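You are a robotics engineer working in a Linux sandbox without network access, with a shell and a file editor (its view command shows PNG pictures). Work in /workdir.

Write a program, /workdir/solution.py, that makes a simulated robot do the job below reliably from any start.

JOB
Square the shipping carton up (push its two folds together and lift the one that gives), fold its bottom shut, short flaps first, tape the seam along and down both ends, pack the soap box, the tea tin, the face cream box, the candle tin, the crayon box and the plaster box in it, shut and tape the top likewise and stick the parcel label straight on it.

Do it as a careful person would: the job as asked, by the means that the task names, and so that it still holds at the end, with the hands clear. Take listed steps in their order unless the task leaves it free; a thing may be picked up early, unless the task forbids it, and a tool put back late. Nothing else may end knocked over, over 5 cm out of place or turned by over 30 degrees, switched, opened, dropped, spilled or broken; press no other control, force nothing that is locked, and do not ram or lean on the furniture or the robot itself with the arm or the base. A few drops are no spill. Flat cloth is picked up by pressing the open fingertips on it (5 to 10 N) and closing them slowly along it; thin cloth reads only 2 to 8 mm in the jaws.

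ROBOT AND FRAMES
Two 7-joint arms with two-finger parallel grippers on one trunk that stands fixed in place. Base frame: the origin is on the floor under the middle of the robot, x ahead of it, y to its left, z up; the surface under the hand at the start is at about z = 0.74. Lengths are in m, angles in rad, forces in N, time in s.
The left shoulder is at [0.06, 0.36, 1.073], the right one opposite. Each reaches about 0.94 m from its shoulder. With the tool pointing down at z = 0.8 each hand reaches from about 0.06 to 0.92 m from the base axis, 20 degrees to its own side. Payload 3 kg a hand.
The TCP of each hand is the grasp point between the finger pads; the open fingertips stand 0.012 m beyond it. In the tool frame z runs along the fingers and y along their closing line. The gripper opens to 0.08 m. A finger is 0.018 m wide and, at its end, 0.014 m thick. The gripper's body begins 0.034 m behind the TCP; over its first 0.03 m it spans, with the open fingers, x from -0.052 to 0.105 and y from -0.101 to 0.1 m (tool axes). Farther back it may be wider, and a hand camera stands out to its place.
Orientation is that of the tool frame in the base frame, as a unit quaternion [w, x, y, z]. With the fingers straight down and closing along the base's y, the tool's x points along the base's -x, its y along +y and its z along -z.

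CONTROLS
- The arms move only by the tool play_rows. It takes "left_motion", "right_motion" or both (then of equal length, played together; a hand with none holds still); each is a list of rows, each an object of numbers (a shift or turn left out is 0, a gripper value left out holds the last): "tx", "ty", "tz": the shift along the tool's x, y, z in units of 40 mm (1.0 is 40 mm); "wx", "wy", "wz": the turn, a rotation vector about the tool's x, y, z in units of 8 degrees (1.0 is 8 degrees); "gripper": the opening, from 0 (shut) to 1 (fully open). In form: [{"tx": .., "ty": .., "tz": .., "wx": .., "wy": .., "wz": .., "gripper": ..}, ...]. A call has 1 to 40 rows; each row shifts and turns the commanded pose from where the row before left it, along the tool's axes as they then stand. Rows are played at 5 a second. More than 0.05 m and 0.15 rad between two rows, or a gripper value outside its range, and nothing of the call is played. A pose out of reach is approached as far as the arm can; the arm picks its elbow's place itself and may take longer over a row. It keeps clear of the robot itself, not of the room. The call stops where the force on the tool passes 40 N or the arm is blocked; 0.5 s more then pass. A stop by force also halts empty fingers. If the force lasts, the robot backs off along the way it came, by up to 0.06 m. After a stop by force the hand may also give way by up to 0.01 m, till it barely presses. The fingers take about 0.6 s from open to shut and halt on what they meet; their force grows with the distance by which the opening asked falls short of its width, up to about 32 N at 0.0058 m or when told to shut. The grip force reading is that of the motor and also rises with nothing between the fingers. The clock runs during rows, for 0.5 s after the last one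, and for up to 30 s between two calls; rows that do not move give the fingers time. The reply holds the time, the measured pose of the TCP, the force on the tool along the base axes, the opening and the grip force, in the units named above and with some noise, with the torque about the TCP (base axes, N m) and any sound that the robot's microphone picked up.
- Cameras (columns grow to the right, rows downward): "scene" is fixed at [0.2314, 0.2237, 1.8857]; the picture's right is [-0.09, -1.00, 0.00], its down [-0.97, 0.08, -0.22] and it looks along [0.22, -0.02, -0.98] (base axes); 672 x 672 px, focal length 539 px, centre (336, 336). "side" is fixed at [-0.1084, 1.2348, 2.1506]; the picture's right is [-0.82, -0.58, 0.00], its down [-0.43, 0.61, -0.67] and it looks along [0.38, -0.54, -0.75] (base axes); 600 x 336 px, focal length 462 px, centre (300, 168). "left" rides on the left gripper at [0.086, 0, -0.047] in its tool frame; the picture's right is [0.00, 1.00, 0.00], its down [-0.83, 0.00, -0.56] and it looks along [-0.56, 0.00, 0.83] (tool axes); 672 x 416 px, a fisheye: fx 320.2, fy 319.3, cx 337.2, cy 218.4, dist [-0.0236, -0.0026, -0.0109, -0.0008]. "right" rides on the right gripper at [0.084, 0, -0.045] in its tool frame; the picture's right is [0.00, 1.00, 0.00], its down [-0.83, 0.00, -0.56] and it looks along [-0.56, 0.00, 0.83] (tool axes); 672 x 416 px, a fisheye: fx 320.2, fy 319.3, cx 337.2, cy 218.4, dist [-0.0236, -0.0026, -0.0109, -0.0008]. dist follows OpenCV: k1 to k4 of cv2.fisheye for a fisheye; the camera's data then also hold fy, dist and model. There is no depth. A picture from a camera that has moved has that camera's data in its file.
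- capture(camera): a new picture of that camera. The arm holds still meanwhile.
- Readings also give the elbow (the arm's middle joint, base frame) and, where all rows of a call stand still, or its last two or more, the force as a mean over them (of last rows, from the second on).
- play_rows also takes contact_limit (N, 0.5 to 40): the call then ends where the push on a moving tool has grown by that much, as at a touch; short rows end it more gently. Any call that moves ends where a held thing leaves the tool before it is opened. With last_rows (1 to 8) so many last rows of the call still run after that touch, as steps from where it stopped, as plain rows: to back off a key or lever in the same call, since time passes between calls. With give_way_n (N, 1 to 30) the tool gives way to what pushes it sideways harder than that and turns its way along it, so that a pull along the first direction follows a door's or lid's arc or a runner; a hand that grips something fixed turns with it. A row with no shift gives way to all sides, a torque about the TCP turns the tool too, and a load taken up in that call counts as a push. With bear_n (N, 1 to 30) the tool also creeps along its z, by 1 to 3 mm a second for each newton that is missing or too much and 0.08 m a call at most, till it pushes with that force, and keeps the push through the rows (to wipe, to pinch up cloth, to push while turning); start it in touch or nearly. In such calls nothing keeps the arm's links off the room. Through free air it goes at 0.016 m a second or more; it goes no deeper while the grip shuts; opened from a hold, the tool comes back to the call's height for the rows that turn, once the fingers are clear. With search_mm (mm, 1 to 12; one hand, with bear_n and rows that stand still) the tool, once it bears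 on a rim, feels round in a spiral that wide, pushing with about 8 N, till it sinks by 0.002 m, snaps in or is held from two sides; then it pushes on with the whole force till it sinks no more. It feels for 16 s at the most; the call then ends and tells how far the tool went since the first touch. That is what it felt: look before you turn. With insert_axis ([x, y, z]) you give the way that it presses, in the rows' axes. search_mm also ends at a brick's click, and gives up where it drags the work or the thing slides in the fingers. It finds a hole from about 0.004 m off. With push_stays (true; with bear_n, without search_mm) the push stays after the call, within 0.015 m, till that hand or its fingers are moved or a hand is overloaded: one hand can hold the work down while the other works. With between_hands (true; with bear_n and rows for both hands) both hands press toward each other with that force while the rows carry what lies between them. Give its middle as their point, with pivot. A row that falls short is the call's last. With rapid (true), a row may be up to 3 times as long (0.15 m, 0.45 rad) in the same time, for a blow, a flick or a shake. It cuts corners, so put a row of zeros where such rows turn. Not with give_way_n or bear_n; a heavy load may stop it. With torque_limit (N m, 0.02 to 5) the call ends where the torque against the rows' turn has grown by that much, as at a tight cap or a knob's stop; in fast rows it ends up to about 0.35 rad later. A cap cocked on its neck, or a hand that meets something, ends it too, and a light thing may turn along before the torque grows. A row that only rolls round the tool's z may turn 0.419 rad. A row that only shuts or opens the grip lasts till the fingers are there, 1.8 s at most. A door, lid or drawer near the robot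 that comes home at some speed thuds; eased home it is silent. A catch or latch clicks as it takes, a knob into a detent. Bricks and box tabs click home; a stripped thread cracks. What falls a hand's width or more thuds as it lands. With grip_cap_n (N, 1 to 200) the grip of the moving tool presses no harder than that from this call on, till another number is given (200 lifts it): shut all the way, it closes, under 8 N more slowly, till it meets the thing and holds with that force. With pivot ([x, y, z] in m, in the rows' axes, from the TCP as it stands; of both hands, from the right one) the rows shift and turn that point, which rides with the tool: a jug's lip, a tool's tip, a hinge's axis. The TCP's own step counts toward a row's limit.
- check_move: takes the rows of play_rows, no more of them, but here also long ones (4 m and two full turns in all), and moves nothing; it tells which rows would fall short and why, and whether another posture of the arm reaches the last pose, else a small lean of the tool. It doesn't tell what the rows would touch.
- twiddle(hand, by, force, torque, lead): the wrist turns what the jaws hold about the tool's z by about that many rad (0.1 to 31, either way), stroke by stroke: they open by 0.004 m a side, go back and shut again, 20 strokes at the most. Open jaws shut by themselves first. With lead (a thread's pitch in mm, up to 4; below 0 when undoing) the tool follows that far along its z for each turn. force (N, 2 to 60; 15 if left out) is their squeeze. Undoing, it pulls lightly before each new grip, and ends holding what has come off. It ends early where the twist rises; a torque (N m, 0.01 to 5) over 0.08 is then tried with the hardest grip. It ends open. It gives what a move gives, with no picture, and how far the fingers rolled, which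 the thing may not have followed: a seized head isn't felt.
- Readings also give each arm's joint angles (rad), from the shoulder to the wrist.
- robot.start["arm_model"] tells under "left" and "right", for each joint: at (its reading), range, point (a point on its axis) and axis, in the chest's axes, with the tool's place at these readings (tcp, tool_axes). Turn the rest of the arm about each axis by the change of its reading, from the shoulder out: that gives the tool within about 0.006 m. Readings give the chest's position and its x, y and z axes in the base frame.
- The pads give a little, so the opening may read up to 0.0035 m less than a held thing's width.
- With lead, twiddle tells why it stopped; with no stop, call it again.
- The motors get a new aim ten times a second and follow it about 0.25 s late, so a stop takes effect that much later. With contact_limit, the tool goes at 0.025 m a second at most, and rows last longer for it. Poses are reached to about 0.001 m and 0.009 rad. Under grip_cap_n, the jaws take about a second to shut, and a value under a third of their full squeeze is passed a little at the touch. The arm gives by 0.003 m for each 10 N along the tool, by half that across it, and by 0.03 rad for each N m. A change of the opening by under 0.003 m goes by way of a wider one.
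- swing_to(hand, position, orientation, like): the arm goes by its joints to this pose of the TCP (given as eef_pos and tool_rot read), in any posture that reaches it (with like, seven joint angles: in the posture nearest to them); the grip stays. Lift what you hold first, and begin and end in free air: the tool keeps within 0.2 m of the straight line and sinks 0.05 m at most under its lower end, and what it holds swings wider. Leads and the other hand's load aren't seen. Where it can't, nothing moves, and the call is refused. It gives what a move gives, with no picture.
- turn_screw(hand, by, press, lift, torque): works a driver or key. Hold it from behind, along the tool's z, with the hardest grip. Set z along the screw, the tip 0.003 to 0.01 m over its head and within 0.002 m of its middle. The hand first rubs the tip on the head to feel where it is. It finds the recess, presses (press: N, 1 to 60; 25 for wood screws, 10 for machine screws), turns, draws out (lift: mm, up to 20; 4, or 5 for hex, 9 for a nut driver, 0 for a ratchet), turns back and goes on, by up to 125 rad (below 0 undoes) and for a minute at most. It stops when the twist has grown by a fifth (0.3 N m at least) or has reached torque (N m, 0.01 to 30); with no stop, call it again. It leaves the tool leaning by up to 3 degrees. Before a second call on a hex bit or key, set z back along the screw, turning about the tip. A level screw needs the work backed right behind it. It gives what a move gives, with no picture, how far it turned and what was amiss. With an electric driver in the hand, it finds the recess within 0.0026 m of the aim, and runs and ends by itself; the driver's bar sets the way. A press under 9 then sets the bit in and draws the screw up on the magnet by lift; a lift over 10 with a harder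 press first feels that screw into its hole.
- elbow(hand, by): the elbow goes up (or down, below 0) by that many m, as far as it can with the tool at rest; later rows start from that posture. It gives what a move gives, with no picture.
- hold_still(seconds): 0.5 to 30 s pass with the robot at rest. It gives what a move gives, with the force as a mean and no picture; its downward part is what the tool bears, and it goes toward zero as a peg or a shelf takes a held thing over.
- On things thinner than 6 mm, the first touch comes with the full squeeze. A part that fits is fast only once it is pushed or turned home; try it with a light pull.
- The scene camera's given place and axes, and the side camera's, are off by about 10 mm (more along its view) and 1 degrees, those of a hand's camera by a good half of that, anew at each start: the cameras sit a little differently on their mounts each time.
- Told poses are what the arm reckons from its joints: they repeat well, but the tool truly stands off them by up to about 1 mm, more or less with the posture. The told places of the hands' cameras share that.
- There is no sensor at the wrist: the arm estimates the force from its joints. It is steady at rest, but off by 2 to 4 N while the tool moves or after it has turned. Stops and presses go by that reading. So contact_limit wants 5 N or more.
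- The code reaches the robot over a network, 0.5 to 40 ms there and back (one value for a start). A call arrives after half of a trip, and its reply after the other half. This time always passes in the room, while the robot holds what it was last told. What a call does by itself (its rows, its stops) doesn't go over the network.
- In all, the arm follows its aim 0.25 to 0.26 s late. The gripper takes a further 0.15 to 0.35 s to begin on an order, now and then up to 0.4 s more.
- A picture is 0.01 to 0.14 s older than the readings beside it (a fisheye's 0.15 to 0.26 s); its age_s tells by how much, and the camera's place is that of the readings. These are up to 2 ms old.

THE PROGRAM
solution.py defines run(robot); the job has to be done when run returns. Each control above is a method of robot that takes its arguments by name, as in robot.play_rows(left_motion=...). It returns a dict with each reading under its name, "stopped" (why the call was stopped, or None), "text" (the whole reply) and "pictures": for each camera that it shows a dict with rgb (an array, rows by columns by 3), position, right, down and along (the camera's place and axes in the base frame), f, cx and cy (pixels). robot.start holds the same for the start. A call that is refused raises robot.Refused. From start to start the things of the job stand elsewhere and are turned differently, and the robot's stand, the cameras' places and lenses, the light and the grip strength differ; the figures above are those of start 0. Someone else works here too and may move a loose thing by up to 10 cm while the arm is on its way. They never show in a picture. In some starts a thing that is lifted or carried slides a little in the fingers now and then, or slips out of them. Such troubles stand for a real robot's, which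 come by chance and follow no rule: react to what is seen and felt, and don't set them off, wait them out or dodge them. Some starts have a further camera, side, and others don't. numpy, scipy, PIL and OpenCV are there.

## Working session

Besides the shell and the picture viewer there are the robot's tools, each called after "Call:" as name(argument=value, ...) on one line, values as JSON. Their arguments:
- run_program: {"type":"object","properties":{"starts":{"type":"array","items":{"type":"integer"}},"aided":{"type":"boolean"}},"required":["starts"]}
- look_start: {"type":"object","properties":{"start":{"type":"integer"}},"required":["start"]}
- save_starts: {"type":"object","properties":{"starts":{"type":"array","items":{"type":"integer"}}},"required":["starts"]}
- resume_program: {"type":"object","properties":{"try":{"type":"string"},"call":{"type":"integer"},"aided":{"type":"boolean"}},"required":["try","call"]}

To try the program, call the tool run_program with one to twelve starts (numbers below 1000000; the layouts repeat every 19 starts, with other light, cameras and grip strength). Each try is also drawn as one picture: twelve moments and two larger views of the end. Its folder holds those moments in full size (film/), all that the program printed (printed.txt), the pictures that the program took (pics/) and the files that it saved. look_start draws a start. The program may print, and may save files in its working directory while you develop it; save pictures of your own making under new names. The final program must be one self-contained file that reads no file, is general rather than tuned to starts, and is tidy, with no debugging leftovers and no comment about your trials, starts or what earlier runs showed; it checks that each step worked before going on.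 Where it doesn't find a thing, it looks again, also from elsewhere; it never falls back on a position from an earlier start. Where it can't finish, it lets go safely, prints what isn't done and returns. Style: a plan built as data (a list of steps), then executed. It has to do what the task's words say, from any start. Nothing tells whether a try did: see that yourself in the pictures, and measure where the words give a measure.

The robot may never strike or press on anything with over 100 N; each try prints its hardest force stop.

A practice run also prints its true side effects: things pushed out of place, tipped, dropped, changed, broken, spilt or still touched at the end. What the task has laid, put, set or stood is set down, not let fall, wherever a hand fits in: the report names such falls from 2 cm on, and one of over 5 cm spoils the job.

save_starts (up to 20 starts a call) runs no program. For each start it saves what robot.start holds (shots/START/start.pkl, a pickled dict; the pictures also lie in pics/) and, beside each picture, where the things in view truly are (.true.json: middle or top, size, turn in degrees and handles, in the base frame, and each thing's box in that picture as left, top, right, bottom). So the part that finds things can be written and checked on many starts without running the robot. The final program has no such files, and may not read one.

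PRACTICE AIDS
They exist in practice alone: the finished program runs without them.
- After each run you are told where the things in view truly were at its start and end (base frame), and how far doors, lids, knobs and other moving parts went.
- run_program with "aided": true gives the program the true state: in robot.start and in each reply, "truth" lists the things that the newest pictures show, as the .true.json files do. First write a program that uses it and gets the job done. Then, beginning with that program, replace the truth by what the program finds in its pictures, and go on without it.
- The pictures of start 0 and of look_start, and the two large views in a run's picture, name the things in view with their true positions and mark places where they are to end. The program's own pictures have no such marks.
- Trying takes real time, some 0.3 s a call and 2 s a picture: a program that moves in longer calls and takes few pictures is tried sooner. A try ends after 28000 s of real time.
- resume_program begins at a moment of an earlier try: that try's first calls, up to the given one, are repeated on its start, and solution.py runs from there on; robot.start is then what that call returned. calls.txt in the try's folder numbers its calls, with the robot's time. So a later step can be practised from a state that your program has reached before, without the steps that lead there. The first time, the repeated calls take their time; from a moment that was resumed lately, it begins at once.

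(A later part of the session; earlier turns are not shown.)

```bash
cd /workdir; wc -l src/*; cat src/a_base.py src/b_arm.py
```

```text
   200 src/a_base.py
   457 src/b_arm.py
   269 src/c_view.py
   200 src/d_find.py
    32 src/e_room.py
    22 src/f_eyes.py
   165 src/g_poses.py
   758 src/h_job.py
  2103 total
"""Sets up a flat shipping carton, tapes its bottom, packs it, tapes its top and labels it.

The file has four parts: geometry, motion (Arm, Rig), sight (View, Eyes) and the job, whose
steps are listed in PLAN at the end.  Poses are 4 x 4 matrices in the base frame, lengths are
in metres, and angles are in degrees except for joint angles.
"""
import itertools
import math
from collections import Counter, namedtuple
from contextlib import suppress

import cv2
import numpy as np
from scipy.ndimage import maximum_filter1d
from scipy.optimize import least_squares
from scipy.spatial.transform import Rotation

# ---------------------------------------------------------------------------- geometry

X, Y, Z = np.eye(3)
HANDS = ("left", "right")
inv, norm = np.linalg.inv, np.linalg.norm


class Trouble(Exception):
    """A step did not come out as it should."""


class FellShort(Trouble):
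    """An arm did not get to its aim."""


def vec(*values):
    return np.array(values, float)


def unit(v):
    return v / norm(v, axis=-1, keepdims=True)


def sin(angle):
    return np.sin(np.radians(angle))


def cos(angle):
    return np.cos(np.radians(angle))


def pose(position=(0, 0, 0), rotation=np.eye(3)):
    matrix = np.eye(4)
    matrix[:3, :3], matrix[:3, 3] = rotation, position
    return matrix


def shift(x=0.0, y=0.0, z=0.0):
    return pose((x, y, z))


def lifted(frame, by):
    return shift(z=by) @ frame


def turn(axis, angle):
    return pose(rotation=cv2.Rodrigues(axis * math.radians(angle))[0])


def level(x, y, z, yaw):
    """An upright frame, turned about the vertical."""
    return shift(x, y, z) @ turn(Z, yaw)


def axes(z, x):
    """The frame with this z axis whose x axis lies nearest to x."""
    z = unit(z)
    x = unit(x - z * (x @ z))
    return pose(rotation=np.column_stack([x, np.cross(z, x), z]))


def yaw_of(frame):
    return math.degrees(math.atan2(frame[1, 0], frame[0, 0]))


def wrap(angle, period=360):
    return (angle + period / 2) % period - period / 2


def apply(frame, points):
    return np.asarray(points) @ frame[:3, :3].T + frame[:3, 3]


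def apart(a, b):
    """The distance and the angle between two poses."""
    cosine = (np.trace(a[:3, :3].T @ b[:3, :3]) - 1) / 2
    return norm(a[:3, 3] - b[:3, 3]), math.degrees(math.acos(np.clip(cosine, -1, 1)))


def between(a, b, share):
    swing = Rotation.from_matrix(a[:3, :3].T @ b[:3, :3]).as_rotvec()
    return pose(a[:3, 3] + share * (b[:3, 3] - a[:3, 3]),
                a[:3, :3] @ Rotation.from_rotvec(swing * share).as_matrix())


def sweep(start, end, step):
    """Evenly spaced values from start to end, no farther apart than step."""
    return np.linspace(start, end, math.ceil(abs(end - start) / step) + 1)


class Box:
    """A solid between two corners of a frame."""

    def __init__(self, frame, low, high):
        low, high = vec(*low), vec(*high)
        self.frame, self.half = frame @ pose((low + high) / 2), np.abs(high - low) / 2

    def local(self, points):
        return (points - self.frame[:3, 3]) @ self.frame[:3, :3]

    def distance(self, points):
        beyond = np.abs(self.local(points)) - self.half
        return norm(np.maximum(beyond, 0), axis=-1) + np.minimum(beyond.max(-1), 0)

    def hides(self, eye, points):
        """Which of the points lie behind this box, as seen from the eye."""
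        start, half = self.local(eye), np.maximum(self.half - 0.0012, 0.0002)
        way = self.local(points) - start + 1e-12
        a, b = (-half - start) / way, (half - start) / way
        enters, leaves = np.minimum(a, b).max(-1), np.maximum(a, b).min(-1)
        return (enters < leaves) & (enters < 1) & (leaves > 0)


class Drum(Box):
    """The upright cylinder inside a box."""

    def distance(self, points):
        local = self.local(points)
        beyond = np.stack([norm(local[..., :2], axis=-1), np.abs(local[..., 2])], -1) - self.half[1:]
        return norm(np.maximum(beyond, 0), axis=-1) + np.minimum(beyond.max(-1), 0)


# ---------------------------------------------------------------------------- the things

TABLE = 0.74
TABLE_DEPTH, TABLE_WIDTH = 0.76, 1.2
TRAY_FLOOR = TABLE + 0.004

# The carton's inside.  Its frames have x along its length and y across it.
LENGTH, WIDTH, HEIGHT, CARD = 0.24, 0.17, 0.102, 0.0035
FLAT_TOP = 0.0125
LABEL_LENGTH, LABEL_WIDTH, FEEDER_TOP = 0.114, 0.076, TABLE + 0.075

# A pair of flaps: their outward direction, their hinges' distance from the middle and height
# over the rim, their length, half their width, and the place of the first of them in SIDES.
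Flaps = namedtuple("Flaps", "out hinge height length half first")
SHORT = Flaps(X, (LENGTH + CARD) / 2, -0.004, 0.0855, 0.082, 0)
LONG = Flaps(Y, (WIDTH + CARD) / 2, 0.0, 0.0855, 0.118, 2)
SIDES = ((SHORT, -1), (SHORT, 1), (LONG, -1), (LONG, 1))
UPRIGHT_RIM = TABLE + CARD / 2 + HEIGHT
UPTURNED_RIM = TABLE + LONG.length + HEIGHT
FLOOR = TABLE + 0.0075


class Carton(namedtuple("Carton", "frame skew upper lower taped", defaults=[(0,) * 4, (0,) * 4, False])):
    """The opened carton: the middle of its upper rim, how far it is out of square, how far the upper
    and lower flaps are folded inward (in the order of SIDES), and whether the upper seam is taped."""

    @classmethod
    def lying(cls, flat, angle):
        """The flat carton, once its short walls are raised to this angle."""
        middle = shift(LONG.hinge * cos(angle), -HEIGHT / 2, CARD / 2 + LONG.hinge * sin(angle))
        return cls(flat @ middle @ turn(X, 90), 90 - angle)

    def panels(self):
        """Wall, upper and lower flap of each side: a frame on its hinge, half its width, its length."""
        across = vec(sin(self.skew), cos(self.skew), 0)
        for (flaps, side), upper, lower in zip(SIDES, self.upper, self.lower):
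            out, along = (X, across) if flaps is SHORT else (across, -X)
            wall = self.frame @ pose(side * flaps.hinge * out + flaps.height * Z) @ axes(Z, side * along)
            foot = wall @ shift(z=-HEIGHT - 2 * flaps.height)
            yield foot, SHORT.hinge + LONG.hinge - flaps.hinge, HEIGHT + 2 * flaps.height
            yield wall @ turn(X, -upper), flaps.half, flaps.length
            yield foot @ turn(X, lower - 180), flaps.half, flaps.length

    def boxes(self):
        return [Box(frame, (-half, -CARD / 2, 0), (half, CARD / 2, length)) for frame, half, length in self.panels()]


# The tape gun's frame: the middle of its handle, x toward the roller, z up as it lies.
GUN_HEIGHT = TABLE + 0.029
ROLL, ROLL_RADIUS, CORE_RADIUS = vec(0.130, 0.026, 0.024), 0.054, 0.037
ROLLER = vec(0.235, -0.033, 0)

# What is packed; row and side give its place along and across the carton.
Item = namedtuple("Item", "name colour size round row side")
SOAP = Item("soap box", "yellow", (0.075, 0.048, 0.028), False, 1, -1)
TEA = Item("tea tin", "green", (0.050, 0.050, 0.042), True, 1, 1)
CREAM = Item("face cream box", "pink", (0.048, 0.048, 0.042), False, -1, 1)
CANDLE = Item("candle tin", "purple", (0.052, 0.052, 0.034), True, 0, 1)
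CRAYONS = Item("crayon box", "orange", (0.078, 0.045, 0.020), False, -1, -1)
PLASTERS = Item("plaster box", "blue", (0.070, 0.044, 0.026), False, 0, -1)
ITEMS = (SOAP, TEA, CREAM, CANDLE, CRAYONS, PLASTERS)


# ---------------------------------------------------------------------------- motion

TIP, FINGER_WIDTH, FINGER, OPEN = 0.012, 0.018, 0.014, 0.08
DOWN = axes(-Z, -X)
NO_BALLS = np.zeros((0, 4))
ROW_TIME, TOP_SPEED, TOP_SPIN = 0.2, 0.24, 42
GIVE = 0.00035  # how far an arm yields to each newton


def other(hand):
    return HANDS[hand == "left"]


def own_side(hand):
    return 1 if hand == "left" else -1


def beads(a, b, radius):
    """Balls (x, y, z, radius) in a row; the robot and its load are modelled by these."""
    count = int(norm(np.subtract(a, b)) / radius * 1.2) + 2
    return [(*centre, radius) for centre in np.linspace(a, b, count)]


def placed(frame, balls):
    return np.column_stack([apply(frame, balls[:, :3]), balls[:, 3]])


def clearances(balls, boxes):
    return np.min([box.distance(balls[..., :3]) for box in boxes], axis=0) - balls[..., 3]


def clearance(balls, boxes):
    return clearances(balls, boxes).min(-1)


def spacing(one, two):
    a, b = one[..., :, None, :], two[..., None, :, :]
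    return (norm(a[..., :3] - b[..., :3], axis=-1) - a[..., 3] - b[..., 3]).min((-1, -2))


def hand_balls(opening=OPEN):
    fingers = [(0, side * (opening / 2 + y), z, radius) for side in (-1, 1)
               for y, z, radius in ((0.007, 0.002, 0.011), (0.016, -0.02, 0.013))]
    return np.array(fingers + beads((0, -0.08, -0.056), (0, 0.08, -0.056), 0.024)
                    + beads((0, -0.075, -0.08), (0, 0.075, -0.08), 0.031)
                    + [(-0.034, 0, -0.064, 0.024), (0.089, 0, -0.057, 0.017), (0.052, 0, -0.082, 0.014)])


def steps(start, path, speed=TOP_SPEED, spin=TOP_SPIN):
    """The poses, one for each row, that lead from start through the path."""
    return [between(a, b, share) for a, b in zip([start, *path], path)
            for share in np.linspace(0, 1, row_count(a, b, speed, spin) + 1)[1:]]


def row_count(a, b, speed, spin):
    distance, angle = apart(a, b)
    return max(1, math.ceil(max(distance / speed, angle / spin) / ROW_TIME - 1e-6))


def by_hand(*paths):
    """For each hand that has a pose or a path, a list of poses."""
    return {hand: list(np.reshape(path, (-1, 4, 4))) for hand, path in zip(HANDS, paths) if path is not None}


def in_step(*series):
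    """The series made equally long: a shorter one waits at its end."""
    times = np.arange(max(map(len, series)))
    return [each[np.minimum(times, len(each) - 1)] for each in series]


class Arm:
    """A model of one arm, to foresee its joints.  Joints come as arrays of n postures by 7."""

    JOINTS = ((0, 0, 0), (0, 0, -90), (0, 0.316, 90), (0.0825, 0, 90),
              (-0.0825, 0.384, -90), (0, 0, 90), (0.088, 0, 90), (0, 0.207, 0))
    EASY = vec(-0.5, 0, 2.2, 0, 1.2)
    LINKS = (beads((0, 0, -0.3), (0, 0, -0.05), 0.07),
             beads((0, 0, -0.07), (0, 0, 0.07), 0.06) + beads((0, -0.07, 0.03), (0, -0.16, 0), 0.06),
             beads((0, 0, -0.14), (0, 0, -0.07), 0.06) + beads((0.03, 0.03, -0.04), (0.08, 0.05, 0), 0.056),
             beads((0, 0, -0.06), (0, 0, 0.06), 0.056) + beads((-0.04, 0.04, 0.03), (-0.0825, 0.1, 0), 0.056),
             beads((0, 0, -0.28), (0, 0, -0.21), 0.056) + beads((0, 0.06, -0.17), (0, 0.085, -0.05), 0.032)
             + beads((0, 0.04, 0), (0, 0.075, 0), 0.058),
             beads((0, 0, -0.01), (0, 0, 0.015), 0.048) + beads((0.088, 0.04, 0), (0.088, -0.015, 0), 0.045),
             beads((0, 0, 0.03), (0, 0, 0.075), 0.043) + beads((0.03, 0.03, 0.082), (0.05, 0.05, 0.082), 0.024))
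    AT_SHOULDER = len(LINKS[0]) + 4

    def __init__(self, hand, model, chest):
        self.mirror = m = 1 if hand == "right" else -1
        self.signs = vec(m, 1, m, -1, m, -1, m)
        self.zeros = vec(0, 0, 0, 0, 0, 4, m, 4 - m) * math.pi / 4
        self.low, self.high = np.transpose(model["range"])
        self.shoulder = vec(*chest) + model["point"][0]
        self.offsets = [turn(X, twist) @ shift(a, 0, d) for a, d, twist in self.JOINTS]
        self.shape = np.concatenate([link * (vec(1, 1, m, 1) if k % 2 else vec(1, m, 1, 1))
                                     for k, link in enumerate(self.LINKS)])
        self.owner = [k for k, link in enumerate(self.LINKS) for _ in link]

    def frames(self, joints):
        angles = np.pad(joints * self.signs, ((0, 0), (0, 1))) + self.zeros
        spins = np.tile(np.eye(4), angles.shape + (1, 1))
        spins[..., 0, 0] = spins[..., 1, 1] = np.cos(angles)
        spins[..., 1, 0], spins[..., 0, 1] = np.sin(angles), -np.sin(angles)
        frame = pose(self.shoulder)
        for k, offset in enumerate(self.offsets):
            spins[:, k] = frame = frame @ offset @ spins[:, k]
        return spins

    def balls(self, joints, carried=NO_BALLS):
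        """The links, and with them what is carried in the tool's frame."""
        shape = np.concatenate([self.shape, carried])
        frames = self.frames(joints)[:, self.owner + [7] * len(carried)]
        centres = np.einsum("nkij,kj->nki", frames[..., :3, :3], shape[:, :3]) + frames[..., :3, 3]
        return np.concatenate([centres, np.broadcast_to(shape[:, 3:], centres.shape[:2] + (1,))], -1)

    def margin(self, joints):
        return np.minimum(joints - self.low, self.high - joints).min(-1)

    def follow(self, joints, path):
        """The joints along a path, when they move as little as they can, and the worst miss."""
        trail, miss = [], np.zeros(len(joints))
        for goal in path:
            for _ in range(3):
                frames = self.frames(joints)
                tool, spin = frames[:, 7], frames[:, :7, :3, 2] * self.signs[:, None]
                twist = goal[:3, :3] @ tool[:, :3, :3].transpose(0, 2, 1)
                twist = (twist - twist.transpose(0, 2, 1))[:, (2, 0, 1), (1, 2, 0)] / 2
                error = np.concatenate([goal[:3, 3] - tool[:, :3, 3], twist], 1)
                rates = np.concatenate([np.cross(spin, tool[:, None, :3, 3] - frames[:, :7, :3, 3]), spin], 2)
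                for _ in range(2):
                    damped = rates.transpose(0, 2, 1) @ rates + 1e-4 * np.eye(6)
                    change = (rates @ np.linalg.solve(damped, error[..., None]))[..., 0]
                    rates[(joints + change < self.low) | (joints + change > self.high)] = 0
                change /= np.maximum(1, np.abs(change).max(1, keepdims=True) / 0.4)
                joints = np.clip(joints + change, self.low, self.high)
            miss = np.maximum(miss, norm(error, axis=1))
            trail.append(joints)
        return np.array(trail), miss

    def postures(self, tool):
        """Postures all round the elbow's circle that put the tool at this pose."""
        m, z = self.mirror, tool[:3, 2]
        q7 = np.linspace(self.low[6], self.high[6], 400)
        x6 = -np.cos(q7)[:, None] * tool[:3, 0] + np.sin(m * q7)[:, None] * tool[:3, 1]
        wrist = tool[:3, 3] - 0.207 * z - 0.088 * x6 - self.shoulder
        span, way = norm(wrist, axis=1), unit(wrist)
        upper, fore = math.hypot(0.316, 0.0825), math.hypot(0.384, 0.0825)
        found = []
        with np.errstate(invalid="ignore"):
            at_wrist, at_shoulder = (np.arccos((a * a + span ** 2 - b * b) / (2 * a * span)) + math.asin(0.0825 / a)
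                                     for a, b in ((fore, upper), (upper, fore)))
            aside, ahead = (way * x6).sum(1), way @ z
            for flip in (1, -1):
                q6 = np.arctan2(aside, ahead) + flip * np.arccos(np.cos(at_wrist) / np.hypot(aside, ahead))
                z5 = np.cos(q6)[:, None] * z + np.sin(q6)[:, None] * x6
< truncated lines 367-397 >
...ol_rot"]
        return pose(self.reply[hand + "_eef_pos"], Rotation.from_quat([x, y, z, w]).as_matrix())

    def joints(self, hand):
        return np.array([self.reply[hand + "_joint angles"]])

    def force(self, hand):
        return vec(*self.reply[hand + "_force"])

    def opening(self, hand):
        return self.reply[hand + "_opening"]

    def boxes(self, but=()):
        return [box for name, boxes in self.room.items() if name not in but for box in boxes]

    def carried(self, hand):
        return np.concatenate([hand_balls(self.opening(hand)), self.load[hand]])

    def body(self, hand, joints=None):
        return self.arms[hand].balls(self.joints(hand) if joints is None else joints, self.carried(hand))

    def note(self, reply):
        self.reply = reply
        for text in reply["text"].splitlines():
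            if text.startswith("heard:"):
                self.heard += text[6:].replace(",", " ").split()

    def wait(self, seconds=0.5):
        self.note(self.robot.hold_still(seconds=seconds))

    def jaws(self, hand, opening):
        self.note(self.robot.play_rows(**{hand + "_motion": [{"gripper": min(opening / OPEN, 1)}]}))
        return self.opening(hand)

    def play(self, poses, jaws=None, **options):
        """Plays a row for each pose.  False if it ended at a touch that was asked for."""
        count = max(map(len, poses.values()))
        for first in range(0, count, 40):
            motions = {}
            for hand, path in poses.items():
                rows = motions[hand + "_motion"] = []
                for k in range(first, min(first + 40, count)):
                    goal = path[min(k, len(path) - 1)]
                    step, self.aim[hand] = inv(self.aim[hand]) @ goal, goal
                    values = np.r_[step[:3, 3] / 0.04, Rotation.from_matrix(step[:3, :3]).as_rotvec(True) / 8]
                    rows.append(dict(zip(("tx", "ty", "tz", "wx", "wy", "wz"), values.tolist())))
                    if jaws and hand in jaws:
                        rows[-1]["gripper"] = min(jaws[hand] / OPEN, 1)
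            self.note(self.robot.play_rows(**motions, **options))
            short = any(apart(self.tool(hand), self.aim[hand])[0] > 0.025 for hand in poses)
            if self.reply["stopped"] or short:
                self.aim.update({hand: self.tool(hand) for hand in poses})
                if "contact_limit" in options:
                    return False
                raise Trouble(self.reply["stopped"]) if self.reply["stopped"] else FellShort("an arm fell short")
        return True

    def go(self, left=None, right=None, speed=TOP_SPEED, spin=TOP_SPIN, jaws=None, **options):
        """Moves straight from pose to pose; two hands keep in step."""
        paths = by_hand(left, right)
        poses = {hand: [self.aim[hand]] for hand in paths}
        for k in range(max(map(len, paths.values()))):
            legs = {hand: (poses[hand][-1], path[min(k, len(path) - 1)]) for hand, path in paths.items()}
            count = max(row_count(a, b, speed, spin) for a, b in legs.values())
            for hand, (a, b) in legs.items():
                poses[hand] += [between(a, b, (n + 1) / count) for n in range(count)]
        return self.play({hand: path[1:] for hand, path in poses.items()}, jaws, **options)

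    def rise(self, *hands, by=0.06, **options):
        self.go(**{hand: shift(z=by) @ self.aim[hand] for hand in hands}, **options)

    def retreat(self, **paths):
        """Backs off along a path, as far as the arm can follow it."""
        with suppress(FellShort):
            self.go(**paths)

    def bear(self, hand, onto, force):
        """Lowers the hand onto a level face, till it presses with about this force."""
        self.go(**{hand: lifted(onto, 0.004)}, speed=0.08)
        wanted = self.force(hand)[2] + force
        self.go(**{hand: lifted(onto, -0.002)}, speed=0.018)
        for _ in range(5):
            missing = wanted - self.force(hand)[2]
            if missing > 2:
                self.rise(hand, by=-min(GIVE * missing, 0.004), speed=0.012)

    def reach(self, left=None, right=None, jaws=None):
        """Brings the hands through free air to where their paths begin, in postures that suit the paths."""
        paths = by_hand(left, right)
        for _ in range(3):
            with suppress(FellShort):
                self.travel(self.ways(paths), jaws)
            for _ in range(2):
                if all(apart(self.tool(hand), path[0])[0] < 0.006 for hand, path in paths.items()):
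                    return
                self.wait()
            self.aim.update({hand: self.tool(hand) for hand in paths})
        raise FellShort("an arm does not get to its work")

    def ways(self, paths):
        """A way for each hand; the first is planned anew if it leaves the second no room."""
        ways = {}
        for hand in [*paths, *paths][:2 * len(paths) - 1]:
            if hand not in ways or ways[other(hand)].strain > 0.1:
                work = ways[other(hand)].work if ways else None if len(paths) == 2 else self.joints(other(hand))
                ways[hand] = self.way(hand, paths[hand], len(paths) == 1, work)
        for hand, way in ways.items():
            if way.strain > 0.6:
                raise Trouble(f"the {hand} arm finds no clear way")
        return ways

    def travel(self, ways, jaws):
        """Both hands go together if they keep clear of each other so, else one after the other."""
        groups = [tuple(ways)]
        if len(ways) == 2:
            one, two = (self.body(hand, ways[hand].trail) for hand in HANDS)
            together = spacing(*in_step(one, two))
            if together.min() < min(0.03, *together[[0, -1]]) - 0.005 or any(way.swings for way in ways.values()):
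                left_first = min(spacing(one, two[0]).min(), spacing(one[-1], two).min())
                right_first = min(spacing(one[0], two).min(), spacing(one, two[-1]).min())
                groups = [("left",), ("right",)][::1 if left_first > right_first else -1]
                if max(left_first, right_first) < min(0.005, *together[[0, -1]]) - 0.002:
                    for hand, in groups:
                        self.travel(self.ways({hand: ways[hand].path}), jaws)
                    return
        for group in groups:
            if any(ways[hand].before for hand in group):
                self.play({hand: ways[hand].before for hand in group}, jaws)
            for hand in group:
                for posture in ways[hand].swings:
                    self.swing(hand, posture)
                if ways[hand].after:
                    self.play({hand: ways[hand].after}, jaws)

    def swing(self, hand, posture, splits=2):
        """Goes to a posture by the joints, in parts if it is too far for one swing."""
        goal = self.arms[hand].frames(posture[None])[0, 7]
        x, y, z, w = Rotation.from_matrix(goal[:3, :3]).as_quat().tolist()
        try:
            self.note(self.robot.swing_to(hand=hand, position=goal[:3, 3].tolist(), orientation=[w, x, y, z],
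                                          like=posture.tolist()))
        except self.robot.Refused as refusal:
            if not splits:
                raise Trouble(str(refusal)) from refusal
            self.swing(hand, (self.joints(hand)[0] + posture) / 2, splits - 1)
            self.swing(hand, posture, splits - 1)
        self.aim[hand] = self.tool(hand) if self.reply["stopped"] else goal
        if self.reply["stopped"]:
            raise Trouble(self.reply["stopped"])

    def strain(self, hand, trail, miss):
        """For each of n trails: 0 if it is followed well clear of the joints' ends and of the room."""
        arm = self.arms[hand]
        links = arm.balls(trail.reshape(-1, 7))[:, Arm.AT_SHOULDER:]
        room, carton = (clearance(links, boxes).reshape(trail.shape[:2]).min(0)
                        for boxes in (self.boxes(but=("carton",)), self.room.get("carton") or self.room["table"]))
        return (50 * np.maximum(miss - 0.002, 0) + np.maximum(0.1 - arm.margin(trail).min(0), 0)
                + 10 * np.maximum(0.02 - room, 0) + 8 * np.clip(0.015 - carton, 0, 0.03))

    def easiest(self, hand, paths, costs=None):
        """Of several paths, which may have costs of their own, the one that suits the arm best."""
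        arm, best = self.arms[hand], (np.inf, None)
        costs = np.add(costs or 0, [apart(self.aim[hand], path[0])[1] / 3000 for path in paths])
        for k in np.argsort(costs):
            ends = arm.postures(paths[k][0]) if costs[k] < best[0] else []
            if len(ends):
                trails = arm.follow(ends[::len(ends) // 20 + 1], steps(paths[k][0], paths[k]))
                best = min(best, (costs[k] + self.strain(hand, *trails).min(), k))
        if best[1] is None:
            raise Trouble(f"the {hand} arm does not reach")
        return paths[best[1]]

    def crowding(self, hand, trail, alone, every=1, room=0.025):
        """0 for each trail that keeps as clear of the room, and of an arm that stays, as its ends allow."""
        balls = self.body(hand, trail.reshape(-1, 7)).reshape(*trail.shape[:-1], -1, 4)
        links = len(self.arms[hand].shape)
        parts = [clearances(balls[..., part, :][..., ::every, :], self.boxes())
                 for part in (slice(Arm.AT_SHOULDER, links), slice(links, None))]
        if alone:
            parts.append(spacing(balls[..., ::2 * every - 1, :], self.body(other(hand))[0, ::2 * every - 1])[..., None])

        def shortfall(gaps):
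            ends = gaps[[0, -1]].min(0)
            wanted = np.minimum(ends, np.clip(ends.min(-1, keepdims=True), 0.003, room))
            return np.maximum(wanted - 0.003 - gaps.min(0), 0).max(-1)

        return 10 * sum(map(shortfall, parts))

    def jostling(self, hand, work, other_work):
        """0 if, at work, each arm's links keep clear of the other arm and its hand."""
        if other_work is None:
            return 0
        one, two = in_step(self.body(hand, work), self.body(other(hand), other_work))
        links = len(self.arms[hand].shape)
        gap = spacing(one[:, :links], two).min()
        if len(other_work) > 1:
            gap = min(gap, spacing(one, two[:, :links]).min())
        return min(10 * max(0.02 - gap, 0), 0.4)

    def way(self, hand, path, alone, other_work):
        """The plainest way to the path's beginning that leaves the arm fit for the path."""
        marks = np.cumsum([len(steps(a, [b])) for a, b in zip([path[0], *path], path)])
        best, rows = Way(np.inf), steps(path[0], path)
        for enough, ways in ((0.03, self.ways_by_rows), (0.08, self.ways_by_swings)):
            for batch in ways(hand, rows, alone):
                for way in batch:
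                    if way.strain < best.strain - 0.01:
                        work = way.work[marks - 1]
                        strain = (way.strain + self.crowding(hand, way.trail, alone)
                                  + self.jostling(hand, work, other_work))
                        if strain < best.strain - 0.01:
                            best = way._replace(strain=strain, work=work, path=path)
                if best.strain < enough:
                    return best
            if best.strain < 0.08:
                return best
        if best.work is None:
            raise Trouble(f"the {hand} arm does not reach")
        return best

    def ways_by_rows(self, hand, work, alone):
        start = self.aim[hand]
        for route in self.routes(start, work[0]):
            rows = steps(start, route)
            gaps = clearance(np.array([placed(row, self.carried(hand)) for row in [start, *rows]]), self.boxes())
            if gaps.min() > min(0.025, *gaps[[0, -1]]) - 0.03:
                trail, miss = self.arms[hand].follow(self.joints(hand), [start] + rows + work)
                there = trail[:len(rows) + 1, 0]
                strain = self.strain(hand, trail[len(rows) // 3:], miss)[0] + max(abs(there[-1, 2]) - 1.2, 0)
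                yield [Way(strain, rows, [], [], there, trail[len(there):, 0])]

    def ways_by_swings(self, hand, work, alone):
        """Straight swings first, then those by way of an easy posture, then by way of scattered ones."""
        arm, start, now = self.arms[hand], self.aim[hand], self.joints(hand)
        scatter = np.random.default_rng(0)
        for lift, tidy, spread in (*itertools.product((0.04, 0.1, 0.17), (0, 0.6), [0]), (0, 0.3, 0),
                                   (0.06, 0.4, 0.5), (0.14, 0.4, 0.6)):
            up, down = steps(start, [lifted(start, lift)]), steps(lifted(work[0], lift), work[:1])
            ends = arm.postures(lifted(work[0], lift))
            rising, miss = arm.follow(now, up)
            if not len(ends) or lift and miss[0] > 0.004:
                continue
            ends = ends[::len(ends) // 50 + 1]
            trail, miss = arm.follow(ends, down + work)
            strains = (self.strain(hand, trail, miss) + 0.02 + (tidy + spread) / 40
                       + 0.02 * np.abs(trail[..., 2]).max(0) + 0.004 * norm(ends - now, axis=1))
            chosen = np.repeat(np.argsort(strains)[:24], 8 if spread else 1)
            middles = (rising[-1] + ends[chosen]) / 2 + scatter.normal(0, spread, (len(chosen), 7))
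            middles[:, 1:6] += tidy * (Arm.EASY - middles[:, 1:6])
            middles = np.clip(middles, arm.low + 0.03, arm.high - 0.03)
            swings = np.concatenate([np.linspace(rising[-1], middles, 9), np.linspace(middles, ends[chosen], 9)[1:]])
            strains = np.maximum(strains[chosen], self.strain(hand, swings[3:], 0) + 0.03)
            wide = self.crowding(hand, swings, alone, every=2, room=0.06)
            yield [Way(strains[k] + wide[k] / 10, up, [middles[k], ends[chosen[k]]][not tidy:], down,
                       np.concatenate([now, rising[:, 0], swings[:, k], trail[:len(down), chosen[k]]]),
                       trail[len(down):, chosen[k]]) for k in np.argsort(strains + wide)[:24]]

    @staticmethod
    def routes(start, goal):
        """Straight, then ever higher, then drawn in toward the robot; turning either way round."""
        spin = Rotation.from_matrix(goal[:3, :3] @ start[:3, :3].T).as_rotvec(True)[2]
        rounds = [0, -math.copysign(360, spin)][:1 + (abs(spin) > 50)]
        top = max(start[2, 3], goal[2, 3])
        for rise, draw in ((None, 0), (0, 0), (0.07, 0), (0.14, 0), (0.04, 0.12), (0.22, 0)):
            a, b = (end if rise is None else shift(z=top + rise - end[2, 3]) @ end for end in (start, goal))
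            for extra in rounds:
                middle = [between(a, b, share) for share in (1 / 3, 2 / 3)]
                middle = [pose(m[:3, 3] - draw * X, turn(Z, extra * (k + 1) / 3)[:3, :3] @ m[:3, :3])
                          for k, m in enumerate(middle) if extra or draw]
                route = [start, a, *middle, b, goal]
                yield [to for at, to in zip(route, route[1:]) if not np.allclose(at, to)] or [goal]
```

```bash
cd /workdir; cat src/g_poses.py
```

```text
# ---------------------------------------------------------------------------- the hands' poses
# Each is given in the frame of the thing worked on; side is -1 or 1 along the axis in question.


def fingertip(point, facing, x=0.0, y=0.0):
    """The pose that has the spot (x, y) of the plane through the fingertips' ends at point."""
    return pose(point) @ facing @ shift(-x, -y, -TIP)


def drag_pose(hand, flat):
    """In the base frame: a hand with its fingertips on the flat carton.

    It leans to its own side and, to spare the elbow, away from a shoulder that is near.
    """
    own = own_side(hand)
    point = apply(flat, (-0.035, 0, 0.011) if hand == "left" else (0.175, 0, FLAT_TOP))
    outward = np.interp(point[0], (0.40, 0.52), (20, 0)) * (hand == "left")
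    facing = turn(Y, outward) @ turn(X, -15 * own) @ axes(-Z, own * Y)
    return fingertip(point, facing, x=FINGER_WIDTH / 2, y=own * FINGER)


def stop_pose(press):
    """The left hand, with the edges of its fingertips against the lower layer of the left fold."""
    return fingertip((press - LENGTH / 2, 0, 0.0028), turn(Y, -10) @ DOWN, x=-FINGER_WIDTH / 2)


def drift(angle):
    """How far the left hand's body has shifted the carton, once the left wall has risen against it."""
    return np.interp(angle, (55, 90), (0, 0.021))


def raise_pose(angle, under=None, press=None):
    """The right hand, when the short walls stand at angle.

    The outer finger pushes and lifts the right fold, with its tip this far under the crease;
    the inner fingertip bears on the top once that is over 0.0104.
    """
    if under is None:
        under = np.interp(angle, (20, 80, 92), (0.007, 0.0104, 0.0135))
    if press is None:
        press = np.interp(angle, (2, 8, 20, 40, 88, 100), (0.004, 0.011, 0.009, 0.005, 0.005, 0.002))
    beyond = max(CARD * sin(angle) - 0.001, 0) * (under > CARD) - under * min(cos(angle), 0) / sin(angle)
    point = (LENGTH / 2 + drift(angle) + WIDTH * cos(angle) + beyond - press, 0, CARD + WIDTH * sin(angle) - under)
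    return fingertip(point, turn(Y, 10) @ axes(-Z, -Y), y=-OPEN / 2)


def squeeze_pose(side, half, swing):
    """Open fingertips on a wall; both hands swing about the x axis to tumble the carton."""
    facing = turn(X, swing) @ turn(Y, 40 * side) @ axes(-Z, side * X)
    return fingertip(side * half * X, facing, x=-FINGER_WIDTH / 2)


def flap_point(flaps, side, angle, radius, outside=0.0):
    """A point on the middle line of a flap that is folded inward by angle."""
    out = side * flaps.out
    return (out * (flaps.hinge - radius * sin(angle) + outside * cos(angle))
            + Z * (flaps.height + radius * cos(angle) + outside * sin(angle)))


def nudge_point(flaps, side, angle, radius):
    """Where the tip of an upright finger is that holds a flap at angle from outside."""
    if angle >= 0:
        return flap_point(flaps, side, angle, radius, CARD / 2)
    return flap_point(flaps, side, angle, flaps.length, CARD / 2) - (flaps.length - radius) * Z


def bend_pose(hand, flaps, side, angle, inward):
    """An open hand whose inner finger folds a flap inward, or draws it outward.

    At a short flap it leans to its own side, and turns its camera clear of the long flap there.
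    """
    own = own_side(hand)
    facing = turn(X, -18 * own) @ turn(Z, -8 * own * side) @ axes(-Z, own * Y) if flaps is SHORT else DOWN
    if inward:
        point = nudge_point(flaps, side, angle, np.interp(angle, (0, 60, 90, 135), (0.058, 0.04, 0.032, 0.036)))
        finger = OPEN / 2 + np.interp(angle, (85, 100), (FINGER, 0))
    else:
        point, finger = flap_point(flaps, side, angle, 0.055, -CARD / 2), OPEN / 2
    return fingertip(point + 0.045 * X * (flaps is LONG), facing, y=-side * math.copysign(finger, facing[:3, 1] @ flaps.out))


def pin_pose():
    """The left hand, leaning away, with a finger on the end of each short flap."""
    return fingertip((0, -0.01, -0.002), turn(X, -35) @ axes(-Z, -Y), x=-FINGER_WIDTH / 2)


def push_pose(angle):
    """The shut right hand, leaning, on the edge and at last on the face of the right long flap."""
    lower = -0.005 if angle <= 45 else 0.0145
    return fingertip(flap_point(LONG, -1, angle, 0.079 - lower, CARD / 2) + 0.078 * X,
                     turn(X, 45 - 0.6 * min(angle, 0)) @ axes(-Z, X), y=lower) @ turn(Z, 30)


def hold_pose(angle):
    """The open left hand folds the left long flap with one finger, and ends with one on each flap."""
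    finger = np.interp(angle, (75, 90), (0.03, 0.03 + FINGER / 2))
    radius = np.interp(angle, (0, 60), (0.062, 0.05))
    along, lean = (np.interp(angle, (30, 80), ends) for ends in ((-0.04, -0.052), (18, 0)))
    return fingertip(nudge_point(LONG, 1, angle, radius) + along * X, turn(Y, lean) @ DOWN, -FINGER_WIDTH / 2, finger)


def brace_pose():
    """The left hand, leaning away, on the far flap beside the tape's track."""
    return fingertip((0, 0.072, CARD / 2), turn(X, -40) @ axes(-Z, Y), x=FINGER_WIDTH / 2)


GUN_GRIP = shift(0.04, 0, -0.015) @ DOWN
GUN_BALLS = placed(inv(GUN_GRIP), np.array(
    beads((-0.045, 0, 0), (0.06, 0, 0), 0.02) + beads((0.18, -0.01, 0), ROLLER, 0.026)
    + [(*point, 0.028) for point in disc(ROLL * (1, 1, 0), 0.03)[::6]]))
SAGGING_GUN_BALLS = np.concatenate([GUN_BALLS, placed(turn(Y, 28), GUN_BALLS)])


def gun_pose(x, z, lean, wring=0):
    """The right hand when the gun's roller is at (x, 0, z) and it leans toward -x, the way it runs.

    Wringing the hand further than the gun can follow presses the roller on a wall.
    """
    return shift(x, 0, z) @ turn(Y, -lean) @ axes(-Y, -Z) @ pose(-ROLLER) @ GUN_GRIP @ turn(Z, -wring)


def gun_track(*stations):
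    return np.array([gun_pose(*station) for station in stations])


# Laying the gun's side against the right wall undoes any sag in the fingers.
GUN_STRAIGHTEN = np.array([shift(y=-WIDTH / 2 - CARD - 0.029 - gap) @ gun_pose(0.08, z, -12)
                           for gap, z in ((0.09, 0.03), (0.09, -0.025), (0.03, -0.025), (-0.001, -0.025),
                                          (0.015, -0.025), (0.015, 0.06))])
GUN_FEEL = gun_track((0.06, 0.06, -25), (0.06, 0.0135, -25))
TAPE_APPROACH = gun_track((0.06, 0.04, -25), (0.150, 0.04, -22), (0.146, -0.03, -29), (0.142, -0.053, -34))
TAPE_CLIMB = gun_track((0.134, -0.053, -35, -6), (0.134, -0.015, -30, -7), (0.134, -0.002, -12, -6),
                       (0.130, 0.008, 0, -4), (0.122, 0.0105, 0, -1), (0.10, 0.0105, -2))
TAPE_FAR_HALF = gun_track((0.08, 0.0105, -8), (0.05, 0.0105, -17), (0.02, 0.0105, -25))
TAPE_NEAR_HALF = gun_track(*((0.02 - 0.147 * k, 0.010, 72 * k - 25) for k in sweep(0.08, 1, 0.08)))
TAPE_DESCENT = gun_track((-0.134, 0.003, 49), (-0.137, -0.008, 53, 1), (-0.136, -0.018, 55, 4), (-0.135, -0.034, 55, 9),
                         (-0.135, -0.056, 55, 13))
TAPE_CUT = gun_track((-0.135, -0.056, 45, 13), (-0.138, -0.053, 37, 13), (-0.140, -0.050, 32, 13))
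TAPE_CUT_HARDER = gun_track((-0.137, -0.050, 27, 15), (-0.133, -0.054, 22, 15), (-0.128, -0.060, 22, 15))
TAPE_LEAVE = gun_track((-0.16, -0.05, 32, 9), (-0.165, 0.04, 22, 6))
TAPE_TRACK = np.concatenate([GUN_STRAIGHTEN, GUN_FEEL, TAPE_APPROACH, TAPE_CLIMB, TAPE_FAR_HALF, TAPE_NEAR_HALF,
                             TAPE_DESCENT, TAPE_CUT, TAPE_LEAVE])

LABEL_PINCH = shift(-0.042, 0, 0.003) @ turn(Y, 50) @ shift(-0.013) @ axes(X, Y)
LABEL_PLACE = shift(0, -0.043, CARD / 2)


def look_pose(target, bearing, slope, distance):
    """The hand whose camera faces along bearing and slope, and has the target above its fingers."""
    facing = turn(Z, bearing) @ turn(Y, slope - 64) @ DOWN
    eye = target - distance * vec(cos(bearing) * cos(slope), sin(bearing) * cos(slope), -sin(slope))
    return pose(eye) @ facing @ shift(-0.085, 0, 0.046)


def item_pose(item, x, z, lean=0):
    """The left hand over an item's line in the carton: x and lean toward its end, z above the floor.

    The hand fills the carton's length, so it keeps near the middle, and is pitched so that its
    camera clears the left wall.
    """
    across, pitch = (0.030, 26) if item.side > 0 else (-0.029, -3)
    return (shift(x * item.row, across, FLOOR - UPRIGHT_RIM + z) @ turn(Y, -lean * item.row)
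            @ turn(X, pitch) @ axes(-Z, Y))
```

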